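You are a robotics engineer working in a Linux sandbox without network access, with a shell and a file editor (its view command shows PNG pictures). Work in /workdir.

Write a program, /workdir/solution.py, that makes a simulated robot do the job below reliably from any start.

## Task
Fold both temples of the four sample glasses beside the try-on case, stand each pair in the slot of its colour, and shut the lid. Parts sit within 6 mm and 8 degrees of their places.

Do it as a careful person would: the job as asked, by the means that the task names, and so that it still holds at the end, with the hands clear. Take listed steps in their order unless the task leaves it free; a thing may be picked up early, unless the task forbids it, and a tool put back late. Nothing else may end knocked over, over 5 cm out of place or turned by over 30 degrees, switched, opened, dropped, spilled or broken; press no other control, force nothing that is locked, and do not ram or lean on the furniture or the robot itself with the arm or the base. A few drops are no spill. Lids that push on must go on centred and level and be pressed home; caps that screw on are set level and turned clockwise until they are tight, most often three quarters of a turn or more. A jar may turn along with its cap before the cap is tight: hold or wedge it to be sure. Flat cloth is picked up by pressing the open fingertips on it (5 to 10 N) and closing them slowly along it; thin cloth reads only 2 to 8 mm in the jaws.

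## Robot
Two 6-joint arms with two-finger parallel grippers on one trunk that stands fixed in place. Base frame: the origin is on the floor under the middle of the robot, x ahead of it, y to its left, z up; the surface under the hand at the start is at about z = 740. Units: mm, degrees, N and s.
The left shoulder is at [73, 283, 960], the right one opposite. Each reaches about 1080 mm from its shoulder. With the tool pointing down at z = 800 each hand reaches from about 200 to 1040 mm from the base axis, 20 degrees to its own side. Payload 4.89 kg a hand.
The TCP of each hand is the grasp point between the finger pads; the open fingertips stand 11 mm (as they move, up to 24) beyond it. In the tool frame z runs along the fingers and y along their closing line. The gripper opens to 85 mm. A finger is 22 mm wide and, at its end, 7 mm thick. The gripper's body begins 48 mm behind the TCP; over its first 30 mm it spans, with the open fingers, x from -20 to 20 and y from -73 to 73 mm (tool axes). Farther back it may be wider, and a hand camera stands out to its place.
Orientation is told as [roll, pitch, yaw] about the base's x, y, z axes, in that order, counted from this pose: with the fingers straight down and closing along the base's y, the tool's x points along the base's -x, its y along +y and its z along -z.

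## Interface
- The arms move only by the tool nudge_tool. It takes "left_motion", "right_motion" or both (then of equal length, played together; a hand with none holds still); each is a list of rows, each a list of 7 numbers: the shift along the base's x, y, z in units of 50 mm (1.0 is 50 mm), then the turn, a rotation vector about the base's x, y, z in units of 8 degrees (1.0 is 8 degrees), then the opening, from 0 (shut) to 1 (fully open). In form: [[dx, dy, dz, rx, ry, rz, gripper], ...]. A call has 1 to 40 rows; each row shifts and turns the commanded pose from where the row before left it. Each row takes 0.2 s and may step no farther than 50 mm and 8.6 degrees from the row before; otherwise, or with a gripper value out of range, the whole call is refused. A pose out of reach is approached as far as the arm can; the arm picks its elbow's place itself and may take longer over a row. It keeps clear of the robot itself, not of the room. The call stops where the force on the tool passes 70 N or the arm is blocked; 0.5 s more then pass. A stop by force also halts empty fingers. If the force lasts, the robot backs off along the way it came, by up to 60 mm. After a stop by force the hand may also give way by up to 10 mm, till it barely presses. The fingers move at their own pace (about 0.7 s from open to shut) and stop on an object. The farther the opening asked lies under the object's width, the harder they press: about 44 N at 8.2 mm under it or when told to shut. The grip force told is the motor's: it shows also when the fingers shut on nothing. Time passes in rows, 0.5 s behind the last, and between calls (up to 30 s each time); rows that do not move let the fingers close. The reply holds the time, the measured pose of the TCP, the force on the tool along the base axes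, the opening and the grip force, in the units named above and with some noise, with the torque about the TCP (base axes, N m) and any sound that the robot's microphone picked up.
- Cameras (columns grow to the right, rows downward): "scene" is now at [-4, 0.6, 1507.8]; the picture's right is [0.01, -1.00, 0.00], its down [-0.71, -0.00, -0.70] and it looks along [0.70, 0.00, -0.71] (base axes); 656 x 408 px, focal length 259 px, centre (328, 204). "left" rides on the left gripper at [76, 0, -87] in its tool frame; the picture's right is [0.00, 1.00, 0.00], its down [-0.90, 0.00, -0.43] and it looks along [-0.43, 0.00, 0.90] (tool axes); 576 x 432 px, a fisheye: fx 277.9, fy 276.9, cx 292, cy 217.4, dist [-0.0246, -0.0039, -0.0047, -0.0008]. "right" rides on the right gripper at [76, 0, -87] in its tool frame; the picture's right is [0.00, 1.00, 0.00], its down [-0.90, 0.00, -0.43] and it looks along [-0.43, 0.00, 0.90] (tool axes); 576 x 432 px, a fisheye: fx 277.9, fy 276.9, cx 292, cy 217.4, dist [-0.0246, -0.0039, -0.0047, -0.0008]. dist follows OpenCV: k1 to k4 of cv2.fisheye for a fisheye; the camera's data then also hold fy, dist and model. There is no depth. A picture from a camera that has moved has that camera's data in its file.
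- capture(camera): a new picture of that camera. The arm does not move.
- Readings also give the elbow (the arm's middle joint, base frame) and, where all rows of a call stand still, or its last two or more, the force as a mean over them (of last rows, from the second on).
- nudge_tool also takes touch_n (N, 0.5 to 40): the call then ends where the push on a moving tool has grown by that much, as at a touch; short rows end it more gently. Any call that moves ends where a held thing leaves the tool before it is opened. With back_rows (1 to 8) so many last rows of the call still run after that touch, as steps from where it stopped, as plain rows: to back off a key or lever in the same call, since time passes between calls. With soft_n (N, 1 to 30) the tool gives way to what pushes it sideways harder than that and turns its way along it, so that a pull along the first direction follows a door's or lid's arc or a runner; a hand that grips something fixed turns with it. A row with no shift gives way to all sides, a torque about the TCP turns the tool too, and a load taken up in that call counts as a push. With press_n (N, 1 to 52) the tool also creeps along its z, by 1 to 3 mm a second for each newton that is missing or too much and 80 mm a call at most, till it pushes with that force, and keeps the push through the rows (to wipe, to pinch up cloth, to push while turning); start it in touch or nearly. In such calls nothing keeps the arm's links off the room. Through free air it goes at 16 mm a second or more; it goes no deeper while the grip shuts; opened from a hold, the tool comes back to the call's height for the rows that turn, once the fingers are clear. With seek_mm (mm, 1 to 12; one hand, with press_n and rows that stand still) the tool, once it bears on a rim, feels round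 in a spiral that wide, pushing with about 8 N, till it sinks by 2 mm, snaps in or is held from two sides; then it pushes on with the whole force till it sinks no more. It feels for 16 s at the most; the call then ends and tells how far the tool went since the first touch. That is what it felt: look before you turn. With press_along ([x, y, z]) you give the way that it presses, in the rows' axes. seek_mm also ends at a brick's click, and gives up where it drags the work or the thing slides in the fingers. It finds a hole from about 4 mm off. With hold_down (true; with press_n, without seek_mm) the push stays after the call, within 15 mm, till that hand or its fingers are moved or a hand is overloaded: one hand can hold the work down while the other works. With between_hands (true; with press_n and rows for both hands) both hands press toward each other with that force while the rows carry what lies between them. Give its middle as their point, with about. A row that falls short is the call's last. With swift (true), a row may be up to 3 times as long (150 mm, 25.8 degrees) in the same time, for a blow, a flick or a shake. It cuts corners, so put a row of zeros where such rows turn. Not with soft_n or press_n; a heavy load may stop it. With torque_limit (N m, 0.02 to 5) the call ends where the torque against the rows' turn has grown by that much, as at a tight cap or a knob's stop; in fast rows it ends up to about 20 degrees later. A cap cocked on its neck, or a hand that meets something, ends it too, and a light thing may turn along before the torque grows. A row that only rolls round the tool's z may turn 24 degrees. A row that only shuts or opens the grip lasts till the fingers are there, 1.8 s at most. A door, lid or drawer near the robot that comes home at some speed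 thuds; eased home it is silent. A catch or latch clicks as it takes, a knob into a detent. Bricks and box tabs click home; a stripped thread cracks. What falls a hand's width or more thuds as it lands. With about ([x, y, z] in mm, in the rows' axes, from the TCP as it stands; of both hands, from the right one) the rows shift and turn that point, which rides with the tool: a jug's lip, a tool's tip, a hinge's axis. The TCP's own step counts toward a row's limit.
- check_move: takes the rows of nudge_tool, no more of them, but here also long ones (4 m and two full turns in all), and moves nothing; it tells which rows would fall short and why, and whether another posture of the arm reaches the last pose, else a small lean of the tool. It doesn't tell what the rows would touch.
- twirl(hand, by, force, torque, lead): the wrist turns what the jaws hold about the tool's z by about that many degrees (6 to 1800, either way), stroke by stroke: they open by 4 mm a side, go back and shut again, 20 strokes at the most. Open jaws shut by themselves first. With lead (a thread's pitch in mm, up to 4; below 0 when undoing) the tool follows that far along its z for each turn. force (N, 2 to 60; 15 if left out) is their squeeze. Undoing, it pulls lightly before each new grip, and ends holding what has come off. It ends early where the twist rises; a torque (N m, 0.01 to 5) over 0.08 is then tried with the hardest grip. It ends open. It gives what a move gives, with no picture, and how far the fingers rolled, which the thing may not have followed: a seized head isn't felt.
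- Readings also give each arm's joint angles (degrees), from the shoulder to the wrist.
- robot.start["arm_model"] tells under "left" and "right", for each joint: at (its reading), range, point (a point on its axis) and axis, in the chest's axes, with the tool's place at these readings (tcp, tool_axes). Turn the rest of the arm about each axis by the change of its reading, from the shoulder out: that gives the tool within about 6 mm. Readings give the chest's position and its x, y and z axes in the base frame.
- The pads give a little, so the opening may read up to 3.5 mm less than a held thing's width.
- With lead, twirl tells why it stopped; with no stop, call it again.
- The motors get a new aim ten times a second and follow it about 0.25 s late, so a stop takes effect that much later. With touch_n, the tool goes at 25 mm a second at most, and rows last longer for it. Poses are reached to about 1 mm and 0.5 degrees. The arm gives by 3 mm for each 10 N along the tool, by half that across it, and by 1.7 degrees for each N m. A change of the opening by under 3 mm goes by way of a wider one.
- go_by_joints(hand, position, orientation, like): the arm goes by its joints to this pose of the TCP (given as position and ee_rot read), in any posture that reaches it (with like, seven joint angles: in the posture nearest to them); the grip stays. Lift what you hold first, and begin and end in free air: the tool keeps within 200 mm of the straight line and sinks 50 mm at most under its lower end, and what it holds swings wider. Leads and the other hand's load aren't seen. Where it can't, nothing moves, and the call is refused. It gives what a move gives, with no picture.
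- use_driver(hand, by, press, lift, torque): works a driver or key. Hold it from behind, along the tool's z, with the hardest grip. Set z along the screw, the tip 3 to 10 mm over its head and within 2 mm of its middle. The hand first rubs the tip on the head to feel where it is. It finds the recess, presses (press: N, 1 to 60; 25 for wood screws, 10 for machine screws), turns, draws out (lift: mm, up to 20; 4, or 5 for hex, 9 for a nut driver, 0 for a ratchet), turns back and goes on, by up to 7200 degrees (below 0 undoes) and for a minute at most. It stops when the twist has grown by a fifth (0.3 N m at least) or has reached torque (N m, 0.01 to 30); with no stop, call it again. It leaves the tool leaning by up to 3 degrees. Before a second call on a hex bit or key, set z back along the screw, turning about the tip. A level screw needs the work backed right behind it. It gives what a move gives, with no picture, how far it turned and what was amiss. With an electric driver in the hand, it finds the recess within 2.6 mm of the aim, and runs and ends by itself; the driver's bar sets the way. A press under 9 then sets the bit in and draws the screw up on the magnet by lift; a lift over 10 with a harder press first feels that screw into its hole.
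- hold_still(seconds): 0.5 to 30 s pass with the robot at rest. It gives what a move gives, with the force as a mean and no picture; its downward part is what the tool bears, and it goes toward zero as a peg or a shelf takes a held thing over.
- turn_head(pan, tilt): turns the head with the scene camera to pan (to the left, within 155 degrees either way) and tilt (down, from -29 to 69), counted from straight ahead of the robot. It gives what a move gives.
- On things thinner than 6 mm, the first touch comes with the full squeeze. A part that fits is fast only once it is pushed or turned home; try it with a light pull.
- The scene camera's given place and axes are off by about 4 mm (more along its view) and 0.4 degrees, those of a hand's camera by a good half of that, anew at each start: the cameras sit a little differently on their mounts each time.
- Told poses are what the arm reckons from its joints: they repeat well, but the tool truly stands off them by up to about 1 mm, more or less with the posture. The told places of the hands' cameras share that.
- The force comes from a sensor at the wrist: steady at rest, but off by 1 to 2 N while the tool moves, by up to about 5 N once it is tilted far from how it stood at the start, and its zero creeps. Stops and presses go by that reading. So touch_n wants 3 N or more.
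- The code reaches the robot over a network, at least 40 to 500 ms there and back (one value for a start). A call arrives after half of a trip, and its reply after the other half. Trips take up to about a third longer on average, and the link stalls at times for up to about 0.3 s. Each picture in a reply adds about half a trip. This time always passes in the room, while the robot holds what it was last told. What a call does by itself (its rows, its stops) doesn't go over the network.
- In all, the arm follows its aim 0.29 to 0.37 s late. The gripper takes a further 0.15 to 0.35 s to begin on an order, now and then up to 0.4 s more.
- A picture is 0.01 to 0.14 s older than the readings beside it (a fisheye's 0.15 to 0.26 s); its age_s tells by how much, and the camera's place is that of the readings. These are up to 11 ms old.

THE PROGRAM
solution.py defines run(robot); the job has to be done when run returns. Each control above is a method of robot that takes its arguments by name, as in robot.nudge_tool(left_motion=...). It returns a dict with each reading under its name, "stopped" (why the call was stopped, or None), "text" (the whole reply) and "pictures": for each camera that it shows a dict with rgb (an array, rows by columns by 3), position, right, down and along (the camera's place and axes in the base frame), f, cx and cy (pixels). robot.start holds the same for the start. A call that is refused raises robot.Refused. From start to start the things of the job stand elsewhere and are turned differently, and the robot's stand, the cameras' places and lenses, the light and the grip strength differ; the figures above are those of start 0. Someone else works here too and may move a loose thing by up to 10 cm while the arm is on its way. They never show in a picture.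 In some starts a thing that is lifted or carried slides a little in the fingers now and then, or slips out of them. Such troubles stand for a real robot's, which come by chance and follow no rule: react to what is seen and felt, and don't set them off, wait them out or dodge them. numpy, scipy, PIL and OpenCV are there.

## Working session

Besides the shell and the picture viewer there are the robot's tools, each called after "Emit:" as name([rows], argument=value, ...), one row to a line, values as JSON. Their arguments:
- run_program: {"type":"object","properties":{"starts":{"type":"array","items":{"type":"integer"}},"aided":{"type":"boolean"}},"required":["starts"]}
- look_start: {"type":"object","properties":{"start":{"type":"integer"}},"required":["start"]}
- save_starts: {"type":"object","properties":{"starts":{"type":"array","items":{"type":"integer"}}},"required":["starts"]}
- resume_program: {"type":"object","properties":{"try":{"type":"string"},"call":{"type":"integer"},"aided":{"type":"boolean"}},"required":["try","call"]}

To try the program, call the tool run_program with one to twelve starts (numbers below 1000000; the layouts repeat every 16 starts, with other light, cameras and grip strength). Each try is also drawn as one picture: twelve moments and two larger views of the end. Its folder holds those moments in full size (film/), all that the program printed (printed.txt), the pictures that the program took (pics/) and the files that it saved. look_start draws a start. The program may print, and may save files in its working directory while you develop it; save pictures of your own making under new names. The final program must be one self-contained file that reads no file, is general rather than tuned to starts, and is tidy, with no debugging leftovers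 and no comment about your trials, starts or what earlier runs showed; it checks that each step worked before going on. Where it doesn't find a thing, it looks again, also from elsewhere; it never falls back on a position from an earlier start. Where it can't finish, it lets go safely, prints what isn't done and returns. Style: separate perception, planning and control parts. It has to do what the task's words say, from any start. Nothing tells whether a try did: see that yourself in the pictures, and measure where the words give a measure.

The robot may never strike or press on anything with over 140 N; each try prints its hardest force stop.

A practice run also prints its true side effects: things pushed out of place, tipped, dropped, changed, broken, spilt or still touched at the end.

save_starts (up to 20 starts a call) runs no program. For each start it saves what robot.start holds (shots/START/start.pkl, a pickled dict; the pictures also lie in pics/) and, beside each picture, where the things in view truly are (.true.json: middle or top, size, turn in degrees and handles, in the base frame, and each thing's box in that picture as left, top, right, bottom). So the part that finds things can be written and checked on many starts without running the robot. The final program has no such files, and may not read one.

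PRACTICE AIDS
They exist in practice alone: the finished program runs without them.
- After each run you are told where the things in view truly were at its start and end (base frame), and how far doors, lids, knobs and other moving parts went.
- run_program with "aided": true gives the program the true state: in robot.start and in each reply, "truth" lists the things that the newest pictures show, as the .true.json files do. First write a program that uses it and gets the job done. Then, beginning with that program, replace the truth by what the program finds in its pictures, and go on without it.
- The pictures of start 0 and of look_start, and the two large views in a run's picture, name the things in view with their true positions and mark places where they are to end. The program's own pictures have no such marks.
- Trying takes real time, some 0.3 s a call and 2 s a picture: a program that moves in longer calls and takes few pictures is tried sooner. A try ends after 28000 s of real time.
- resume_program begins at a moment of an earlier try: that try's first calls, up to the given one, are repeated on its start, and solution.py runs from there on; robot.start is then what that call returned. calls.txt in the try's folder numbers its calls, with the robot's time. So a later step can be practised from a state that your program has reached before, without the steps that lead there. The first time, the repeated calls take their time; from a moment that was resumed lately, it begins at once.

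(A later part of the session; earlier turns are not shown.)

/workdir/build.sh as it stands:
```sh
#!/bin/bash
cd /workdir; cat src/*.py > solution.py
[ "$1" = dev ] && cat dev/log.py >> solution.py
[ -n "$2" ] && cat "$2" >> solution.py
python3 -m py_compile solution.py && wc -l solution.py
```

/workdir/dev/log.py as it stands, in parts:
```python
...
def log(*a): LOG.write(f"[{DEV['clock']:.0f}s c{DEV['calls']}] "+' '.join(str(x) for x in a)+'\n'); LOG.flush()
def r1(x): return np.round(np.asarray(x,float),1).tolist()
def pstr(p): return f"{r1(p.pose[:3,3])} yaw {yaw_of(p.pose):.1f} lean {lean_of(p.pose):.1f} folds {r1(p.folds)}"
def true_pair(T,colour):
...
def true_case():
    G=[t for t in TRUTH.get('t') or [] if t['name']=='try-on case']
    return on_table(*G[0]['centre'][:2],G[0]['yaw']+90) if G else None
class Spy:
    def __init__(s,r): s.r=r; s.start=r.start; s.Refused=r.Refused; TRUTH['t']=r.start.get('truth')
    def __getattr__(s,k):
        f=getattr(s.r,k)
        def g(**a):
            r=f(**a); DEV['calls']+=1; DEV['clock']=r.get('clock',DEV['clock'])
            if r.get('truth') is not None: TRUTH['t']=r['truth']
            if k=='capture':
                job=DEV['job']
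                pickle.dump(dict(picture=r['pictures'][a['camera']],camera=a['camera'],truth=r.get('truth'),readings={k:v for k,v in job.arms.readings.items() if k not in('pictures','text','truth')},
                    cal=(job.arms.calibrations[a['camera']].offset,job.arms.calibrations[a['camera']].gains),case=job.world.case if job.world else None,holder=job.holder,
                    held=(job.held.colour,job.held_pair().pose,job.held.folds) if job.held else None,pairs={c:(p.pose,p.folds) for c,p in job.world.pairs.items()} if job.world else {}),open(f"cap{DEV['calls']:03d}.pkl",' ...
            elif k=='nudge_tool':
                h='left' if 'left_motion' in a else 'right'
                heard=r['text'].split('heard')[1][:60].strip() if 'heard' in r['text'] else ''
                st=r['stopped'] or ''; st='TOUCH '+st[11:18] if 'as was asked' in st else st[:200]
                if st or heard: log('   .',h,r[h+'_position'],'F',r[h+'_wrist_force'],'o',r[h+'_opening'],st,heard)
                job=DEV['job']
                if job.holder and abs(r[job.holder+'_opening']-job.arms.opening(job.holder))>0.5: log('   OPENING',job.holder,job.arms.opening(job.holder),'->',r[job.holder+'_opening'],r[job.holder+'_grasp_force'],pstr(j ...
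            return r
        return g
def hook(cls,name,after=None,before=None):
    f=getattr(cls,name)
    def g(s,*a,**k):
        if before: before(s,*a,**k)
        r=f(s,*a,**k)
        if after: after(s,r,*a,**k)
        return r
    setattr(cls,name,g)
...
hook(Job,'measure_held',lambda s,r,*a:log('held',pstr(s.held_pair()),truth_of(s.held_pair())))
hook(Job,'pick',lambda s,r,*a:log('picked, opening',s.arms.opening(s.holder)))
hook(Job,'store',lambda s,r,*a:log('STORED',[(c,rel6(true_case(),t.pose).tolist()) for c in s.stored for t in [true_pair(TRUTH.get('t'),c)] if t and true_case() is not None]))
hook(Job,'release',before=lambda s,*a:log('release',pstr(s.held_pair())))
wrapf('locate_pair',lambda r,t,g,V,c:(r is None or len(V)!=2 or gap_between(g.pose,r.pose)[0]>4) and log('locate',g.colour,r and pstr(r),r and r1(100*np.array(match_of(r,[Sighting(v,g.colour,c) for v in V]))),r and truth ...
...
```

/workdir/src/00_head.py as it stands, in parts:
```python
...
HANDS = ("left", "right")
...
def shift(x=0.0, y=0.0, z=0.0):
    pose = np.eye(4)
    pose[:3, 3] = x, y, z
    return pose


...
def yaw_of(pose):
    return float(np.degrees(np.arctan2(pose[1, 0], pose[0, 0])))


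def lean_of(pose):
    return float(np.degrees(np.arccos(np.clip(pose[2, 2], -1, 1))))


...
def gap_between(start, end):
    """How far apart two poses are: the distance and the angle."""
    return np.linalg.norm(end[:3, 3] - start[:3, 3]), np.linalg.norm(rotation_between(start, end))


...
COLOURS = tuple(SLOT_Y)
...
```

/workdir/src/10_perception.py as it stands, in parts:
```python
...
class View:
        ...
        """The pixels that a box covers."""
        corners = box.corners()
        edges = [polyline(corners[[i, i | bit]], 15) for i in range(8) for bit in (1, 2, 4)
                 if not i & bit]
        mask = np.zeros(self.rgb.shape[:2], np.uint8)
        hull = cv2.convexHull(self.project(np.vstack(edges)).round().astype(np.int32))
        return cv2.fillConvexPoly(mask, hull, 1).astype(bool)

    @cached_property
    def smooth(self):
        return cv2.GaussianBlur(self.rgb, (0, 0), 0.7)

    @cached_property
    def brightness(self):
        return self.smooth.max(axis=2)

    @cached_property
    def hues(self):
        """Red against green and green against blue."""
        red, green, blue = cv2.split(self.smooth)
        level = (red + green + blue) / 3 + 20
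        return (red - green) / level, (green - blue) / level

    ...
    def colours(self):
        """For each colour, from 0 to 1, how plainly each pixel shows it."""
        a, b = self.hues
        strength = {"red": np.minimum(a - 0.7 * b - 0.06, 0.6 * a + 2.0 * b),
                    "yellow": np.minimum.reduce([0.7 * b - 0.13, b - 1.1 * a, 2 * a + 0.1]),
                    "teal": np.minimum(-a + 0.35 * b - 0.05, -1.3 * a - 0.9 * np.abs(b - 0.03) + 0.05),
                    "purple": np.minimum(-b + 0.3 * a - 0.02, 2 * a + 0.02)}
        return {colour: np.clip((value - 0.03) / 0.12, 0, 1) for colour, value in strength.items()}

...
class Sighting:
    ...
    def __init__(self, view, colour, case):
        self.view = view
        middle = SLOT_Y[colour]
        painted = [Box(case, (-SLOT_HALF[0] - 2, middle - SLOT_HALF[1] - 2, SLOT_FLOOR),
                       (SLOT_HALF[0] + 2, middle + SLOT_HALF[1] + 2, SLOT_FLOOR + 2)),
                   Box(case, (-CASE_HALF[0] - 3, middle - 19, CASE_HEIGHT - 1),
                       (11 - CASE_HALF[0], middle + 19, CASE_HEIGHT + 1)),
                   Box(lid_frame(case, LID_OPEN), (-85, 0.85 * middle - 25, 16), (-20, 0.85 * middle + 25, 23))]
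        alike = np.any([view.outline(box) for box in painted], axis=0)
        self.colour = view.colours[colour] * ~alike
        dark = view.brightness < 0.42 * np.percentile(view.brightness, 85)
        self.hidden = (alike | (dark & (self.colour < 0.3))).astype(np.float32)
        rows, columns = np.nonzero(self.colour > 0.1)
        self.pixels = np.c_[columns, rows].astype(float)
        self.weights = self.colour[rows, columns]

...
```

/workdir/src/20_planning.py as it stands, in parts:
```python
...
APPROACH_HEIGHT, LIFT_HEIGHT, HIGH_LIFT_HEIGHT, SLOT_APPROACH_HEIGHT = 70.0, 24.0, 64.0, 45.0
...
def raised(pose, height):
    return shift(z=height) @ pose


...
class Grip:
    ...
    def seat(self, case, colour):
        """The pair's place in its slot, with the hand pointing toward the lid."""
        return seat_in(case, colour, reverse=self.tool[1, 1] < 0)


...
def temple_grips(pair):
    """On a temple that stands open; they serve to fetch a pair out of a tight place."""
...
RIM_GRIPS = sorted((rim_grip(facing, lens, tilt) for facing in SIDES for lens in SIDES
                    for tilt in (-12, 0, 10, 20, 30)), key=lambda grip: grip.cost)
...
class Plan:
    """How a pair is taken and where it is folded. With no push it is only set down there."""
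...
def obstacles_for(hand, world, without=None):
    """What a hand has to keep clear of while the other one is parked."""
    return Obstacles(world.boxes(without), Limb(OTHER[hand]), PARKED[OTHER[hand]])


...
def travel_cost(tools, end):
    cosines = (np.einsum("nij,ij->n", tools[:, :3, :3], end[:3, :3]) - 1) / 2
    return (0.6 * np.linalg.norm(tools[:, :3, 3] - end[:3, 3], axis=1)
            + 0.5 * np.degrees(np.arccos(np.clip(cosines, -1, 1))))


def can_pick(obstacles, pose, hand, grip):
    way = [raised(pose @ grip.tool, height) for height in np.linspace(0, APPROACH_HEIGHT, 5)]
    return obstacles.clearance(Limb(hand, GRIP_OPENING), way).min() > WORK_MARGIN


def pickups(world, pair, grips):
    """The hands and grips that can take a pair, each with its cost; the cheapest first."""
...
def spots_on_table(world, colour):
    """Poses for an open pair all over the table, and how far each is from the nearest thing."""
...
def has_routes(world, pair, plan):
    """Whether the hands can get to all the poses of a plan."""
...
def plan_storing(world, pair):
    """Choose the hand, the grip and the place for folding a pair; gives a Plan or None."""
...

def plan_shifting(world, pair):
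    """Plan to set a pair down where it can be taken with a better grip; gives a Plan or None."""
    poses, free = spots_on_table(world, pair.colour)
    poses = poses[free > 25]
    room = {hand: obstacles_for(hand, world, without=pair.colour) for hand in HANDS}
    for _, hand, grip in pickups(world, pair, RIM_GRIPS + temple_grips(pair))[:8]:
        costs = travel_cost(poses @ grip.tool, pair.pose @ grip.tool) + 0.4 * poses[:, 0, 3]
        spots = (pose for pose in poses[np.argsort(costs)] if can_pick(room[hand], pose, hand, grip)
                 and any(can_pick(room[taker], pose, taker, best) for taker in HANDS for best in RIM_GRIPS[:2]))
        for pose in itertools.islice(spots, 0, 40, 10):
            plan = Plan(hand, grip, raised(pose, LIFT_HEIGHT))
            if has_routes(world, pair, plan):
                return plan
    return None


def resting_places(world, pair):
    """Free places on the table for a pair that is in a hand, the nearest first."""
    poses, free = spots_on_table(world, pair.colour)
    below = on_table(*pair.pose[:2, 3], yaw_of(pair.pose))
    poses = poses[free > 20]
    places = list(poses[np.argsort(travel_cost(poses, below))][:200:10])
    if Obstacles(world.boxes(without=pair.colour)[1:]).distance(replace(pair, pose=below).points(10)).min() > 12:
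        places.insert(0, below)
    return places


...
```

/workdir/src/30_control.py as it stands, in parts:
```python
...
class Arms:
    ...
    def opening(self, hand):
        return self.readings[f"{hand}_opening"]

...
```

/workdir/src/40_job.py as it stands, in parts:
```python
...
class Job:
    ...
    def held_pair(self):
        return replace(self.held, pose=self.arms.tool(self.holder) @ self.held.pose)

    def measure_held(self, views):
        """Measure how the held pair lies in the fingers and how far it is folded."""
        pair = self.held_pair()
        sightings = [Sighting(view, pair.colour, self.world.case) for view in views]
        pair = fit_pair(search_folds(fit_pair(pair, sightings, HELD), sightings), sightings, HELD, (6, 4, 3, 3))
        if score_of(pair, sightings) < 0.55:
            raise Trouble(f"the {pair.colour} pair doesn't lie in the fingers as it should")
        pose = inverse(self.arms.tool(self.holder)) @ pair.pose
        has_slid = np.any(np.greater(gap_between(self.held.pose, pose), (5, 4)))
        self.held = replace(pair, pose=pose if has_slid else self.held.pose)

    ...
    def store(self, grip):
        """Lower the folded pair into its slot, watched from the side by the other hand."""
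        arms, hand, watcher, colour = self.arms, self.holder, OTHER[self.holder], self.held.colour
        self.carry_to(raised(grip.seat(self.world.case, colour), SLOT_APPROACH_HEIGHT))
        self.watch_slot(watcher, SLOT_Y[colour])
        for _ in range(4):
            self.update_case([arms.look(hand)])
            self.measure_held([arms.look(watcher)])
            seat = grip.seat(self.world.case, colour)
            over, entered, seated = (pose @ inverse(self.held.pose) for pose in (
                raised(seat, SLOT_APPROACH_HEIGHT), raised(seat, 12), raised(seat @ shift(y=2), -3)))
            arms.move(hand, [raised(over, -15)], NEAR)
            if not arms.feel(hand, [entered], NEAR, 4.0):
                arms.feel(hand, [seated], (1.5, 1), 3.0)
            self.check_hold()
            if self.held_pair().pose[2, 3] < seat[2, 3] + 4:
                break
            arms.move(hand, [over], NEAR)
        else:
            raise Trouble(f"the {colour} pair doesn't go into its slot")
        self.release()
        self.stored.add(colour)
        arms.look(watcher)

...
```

View /tmp/a.png

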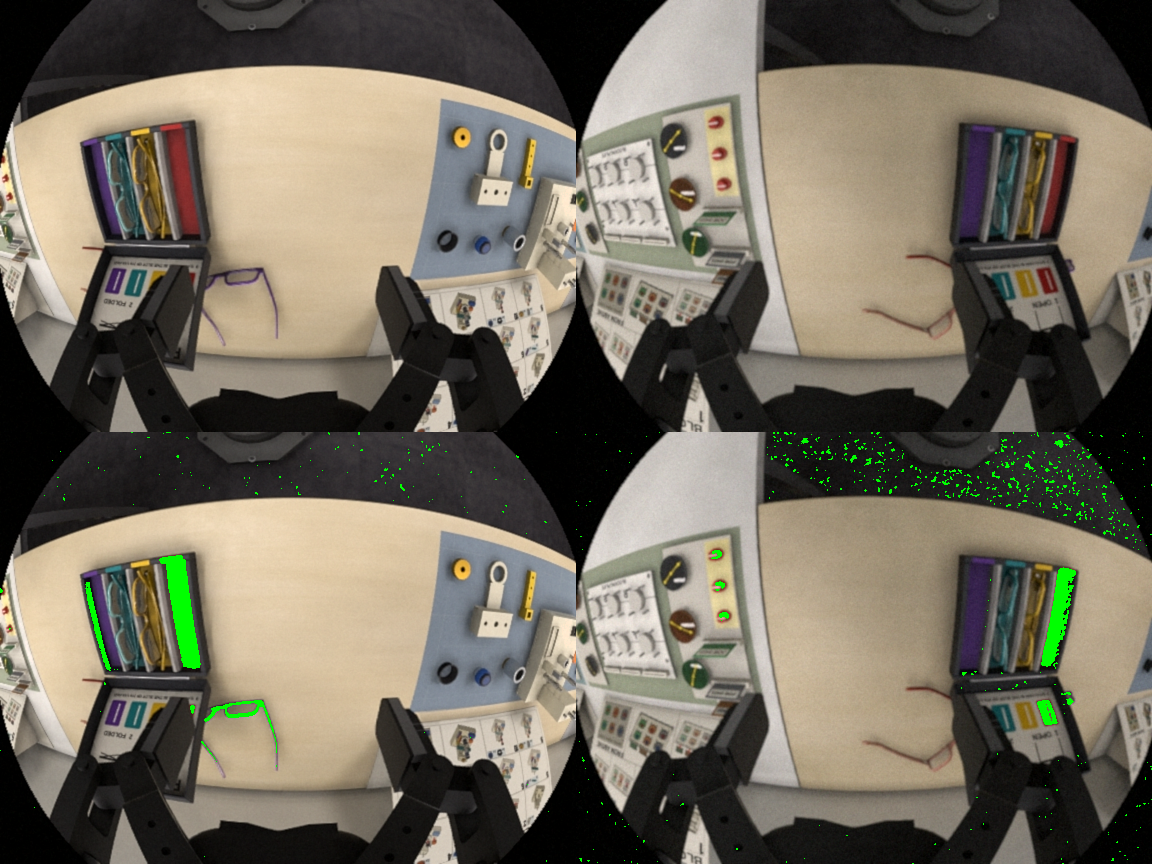

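```bash
cd /workdir && python3 - <<'E'
p='src/10_perception.py'; s=open(p).read()
s=s.replace('''"purple": np.minimum(-b + 0.3 * a - 0.02, 2 * a + 0.02)}
        return {colour: np.clip((value - 0.03) / 0.12, 0, 1) for colour, value in strength.items()}''','''"purple": np.minimum.reduce([-b + 0.3 * a - 0.02, 2 * a + 0.02, 0.22 - b - 0.7 * a])}
        lit = np.clip(self.shade / 0.08 - 2.5, 0, 1)
        return {colour: np.clip((value - 0.03) / 0.12, 0, 1) * lit for colour, value in strength.items()}''')
s=s.replace('''    @cached_property
    def hues(self):''','''    @cached_property
    def shade(self):
        """The brightness as a share of that of the bright things in view."""
        return self.brightness / np.float32(np.percentile(self.brightness, 85))

    @cached_property
    def hues(self):''')
s=s.replace('''        dark = view.brightness < 0.42 * np.percentile(view.brightness, 85)
        self.hidden = (alike | (dark & (self.colour < 0.3))).astype(np.float32)''','''        self.hidden = (alike | ((view.shade < 0.42) & (self.colour < 0.3))).astype(np.float32)''')
open(p,'w').write(s)
p='src/20_planning.py'; s=open(p).read()
a=s.index('def plan_shifting'); b=s.index('def resting_places')
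s=s[:a]+'''def plan_shifting(world, pair):
    """Plan to set a pair down at a place from which it can be stored; gives a Plan or None."""
    poses, free = spots_on_table(world, pair.colour)
    poses = poses[(free > 25) & (np.linalg.norm(poses[:, :2, 3] - pair.pose[:2, 3], axis=1) > 40)]
    room = {hand: obstacles_for(hand, world, without=pair.colour) for hand in HANDS}
    for _, hand, grip in pickups(world, pair, RIM_GRIPS + temple_grips(pair))[:8]:
        costs = travel_cost(poses @ grip.tool, pair.pose @ grip.tool) + 0.9 * poses[:, 0, 3]
        spots = (pose for pose in poses[np.argsort(costs)] if can_pick(room[hand], pose, hand, grip)
                 and any(can_pick(room[taker], pose, taker, best) for taker in HANDS for best in RIM_GRIPS[:2]))
        for pose in itertools.islice(spots, 0, 60, 15):
            plan = Plan(hand, grip, raised(pose, LIFT_HEIGHT))
            if has_routes(world, pair, plan) and plan_storing(world, replace(pair, pose=pose)):
                return plan
    return None


'''+s[b:]
open(p,'w').write(s)
p='src/40_job.py'; s=open(p).read()
s=s.replace("< seat[2, 3] + 4:","< seat[2, 3] + 8:").replace("shift(y=2), -3","shift(y=2.7), -3")
s=s.replace("(5, 4)))","(3, 3)))")
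open(p,'w').write(s)
p='dev/log.py'; s=open(p).read()
s=s.replace("""            if k=='capture':
                job=DEV['job']
""","""            if k=='capture':
                job=DEV['job']; watch(job,r.get('truth'))
""")
s=s.replace("class Spy:","""SEEN={}
def watch(job,T):
    if not T: return
    now={c:t.pose for c in COLOURS for t in [true_pair(T,c)] if t}
    if true_case() is not None: now['case']=true_case()
    for c,P in now.items():
        if job.held and job.held.colour==c: SEEN.pop(c,None); continue
        if c in SEEN and np.any(np.greater(gap_between(SEEN[c],P),(3,3))): log('MOVED',c,r1(SEEN[c][:3,3]),round(yaw_of(SEEN[c])),'->',r1(P[:3,3]),round(yaw_of(P)),'lean',round(lean_of(P)))
        SEEN[c]=P
class Spy:""")
s=s.replace("TRUTH['t']=r.start.get('truth')","TRUTH['t']=r.start.get('truth'); watch(type('J',(),{'held':None}),TRUTH['t'])")
s=s.replace("hook(Job,'pick',lambda s,r,*a:log('picked, opening',s.arms.opening(s.holder)))","hook(Job,'pick',lambda s,r,*a:(SEEN.pop(s.held.colour,None),log('picked, opening',s.arms.opening(s.holder))))")
s=s.replace(",h,r['text'][-80:].replace('\\n',' '))",",h)")
s=s.replace("for c in s.stored for t in","for c in [s.last] for t in").replace("hook(Job,'release',before=lambda s,*a:log('release',pstr(s.held_pair())))","hook(Job,'release',before=lambda s,*a:(setattr(s,'last',s.held.colour),log('release',pstr(s.held_pair()))))")
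open(p,'w').write(s)
E
./build.sh dev; (time python3 plantest.py 1 4 6 | cut -c1-130) > /tmp/pa.txt 2>&1 & (time python3 plantest.py 7 13 15 | cut -c1-130) > /tmp/pb.txt 2>&1; wait; cat /tmp/pa.txt /tmp/pb.txt
```

```text
1501 solution.py
1 [ 495. 1055. -340.  450.] [680.  58.] 17
   yellow left  grip[41. -1. 49.] h-174 st [665. 255. 764.] yaw    90 push  310 cost   460 3.3s carry top 51
   teal   right grip[41. -1. 49.] h-174 st [ 565. -220.  764.] yaw   -60 push  310 cost   435 0.7s carry top 35
   red    right grip[41. -1. 49.] h-174 st [ 565. -220.  764.] yaw   -60 push  310 cost   571 1.6s carry top 24
   purple left  grip[72. 36. 26.] h -90 st [590. 205. 764.] yaw     0 push    0 cost     0 7.2s carry top 86
   purple right grip[-41.  -1.  49.] h  -6 st [640. 180. 764.] yaw    15 push  230 cost   374 5.7s carry top 24
4 [ 445. 1005. -435.  355.] [607. -76.] 2
   yellow left  grip[-41.  -1.  49.] h  -6 st [515. 185. 764.] yaw  -105 push  230 cost   445 0.5s carry top 24
   teal   right grip[-41.  -1.  49.] h  -6 st [ 640. -340.  764.] yaw    60 push  230 cost   374 1.6s carry top 40
   purple left  grip[-72.  36.  26.] h -90 st [490. 135. 764.] yaw   -75 push    0 cost     0 3.3s carry top 32
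   purple left  grip[-41.  -1.  49.] h  -6 st [490. 185. 764.] yaw  -105 push  230 cost   447 0.9s carry top 24
   red    right grip[-36.  -2.  47.] h  -6 st [ 515. -290.  764.] yaw  -105 push    0 cost     0 14.5s carry top 101
   red    right grip[-41.  -1.  49.] h  -6 st [590.  85. 764.] yaw    15 push  230 cost   445 5.6s carry top 73
6 [ 495. 1055. -387.  400.] [689.  33.] -17
   yellow right grip[-41.  -1.  49.] h  -6 st [640. 183. 804.] yaw    15 push  230 cost   606 0.8s carry top 64
   teal   right grip[-41.  -1.  49.] h  -6 st [ 665. -167.  764.] yaw    90 push  230 cost   353 0.5s carry top 24
   red    right grip[-72.  36.  26.] h -90 st [ 590. -117.  764.] yaw  -180 push    0 cost     0 1.7s carry top 44
   red    right grip[-41.  -1.  49.] h  -6 st [ 665. -167.  764.] yaw    90 push  230 cost   469 1.0s carry top 24
   purple left  grip[72. 45. 28.] h -90 st [590. 183. 764.] yaw     0 push    0 cost     0 3.1s carry top 56
   purple left  grip[41. -1. 49.] h-174 st [665. -92. 764.] yaw   165 push  310 cost   389 3.1s carry top 44

real	0m55.898s
user	1m5.067s
sys	0m1.749s
7 [ 495. 1055. -385.  410.] [694. -10.] -3
   yellow left  grip[41. -1. 49.] h-174 st [665. 185. 764.] yaw    90 push  310 cost   355 1.1s carry top 24
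   teal   right grip[41. -1. 49.] h-174 st [ 590. -290.  764.] yaw   -45 push  310 cost   437 1.0s carry top 28
   purple left  grip[-41.  -1.  49.] h  -6 st [665. 285. 764.] yaw  -150 push  230 cost   662 2.0s carry top 24
   red    right grip[72. 95. 28.] h -90 st [ 540. -265.  764.] yaw   -75 push    0 cost     0 5.6s carry top 37
   red    right grip[-41.  -1.  49.] h  -6 st [640. 135. 764.] yaw    15 push  230 cost   436 6.0s carry top 44
13 [ 445. 1005. -340.  460.] [626.  63.] -24
   yellow right grip[-41.  -1.  49.] h  -6 st [540. 205. 764.] yaw     0 push  230 cost   380 1.3s carry top 24
   teal   right grip[-41.  -1.  49.] h  -6 st [ 615. -145.  764.] yaw    90 push  230 cost   389 1.3s carry top 24
   red    left  grip[41. -1. 49.] h-174 st [590. -70. 764.] yaw   165 push  310 cost   460 2.3s carry top 30
   purple left  grip[34. -2. 49.] h   6 st [540. 230. 764.] yaw   -15 push    0 cost     0 4.8s carry top 32
   purple right grip[-41.  -1.  49.] h  -6 st [540. 205. 764.] yaw     0 push  230 cost   424 4.0s carry top 24
15 [ 545. 1105. -430.  355.] [705. -73.] 4
   yellow left  grip[-41.  -1.  49.] h  -6 st [615. 190. 764.] yaw  -120 push  230 cost   443 0.6s carry top 24
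   teal   right grip[-41.  -1.  49.] h  -6 st [ 740. -335.  764.] yaw    60 push  230 cost   377 2.9s carry top 40
   red    right grip[41. -1. 49.] h-174 st [590. 115. 764.] yaw   -75 push  295 cost   553 5.5s carry top 61
   purple left  grip[-72.  36.  26.] h -90 st [590. 115. 764.] yaw   -75 push    0 cost     0 1.7s carry top 29
   purple left  grip[-41.  -1.  49.] h  -6 st [615. 190. 764.] yaw  -120 push  230 cost   487 1.1s carry top 24

real	0m42.049s
user	0m40.091s
sys	0m1.395s
```

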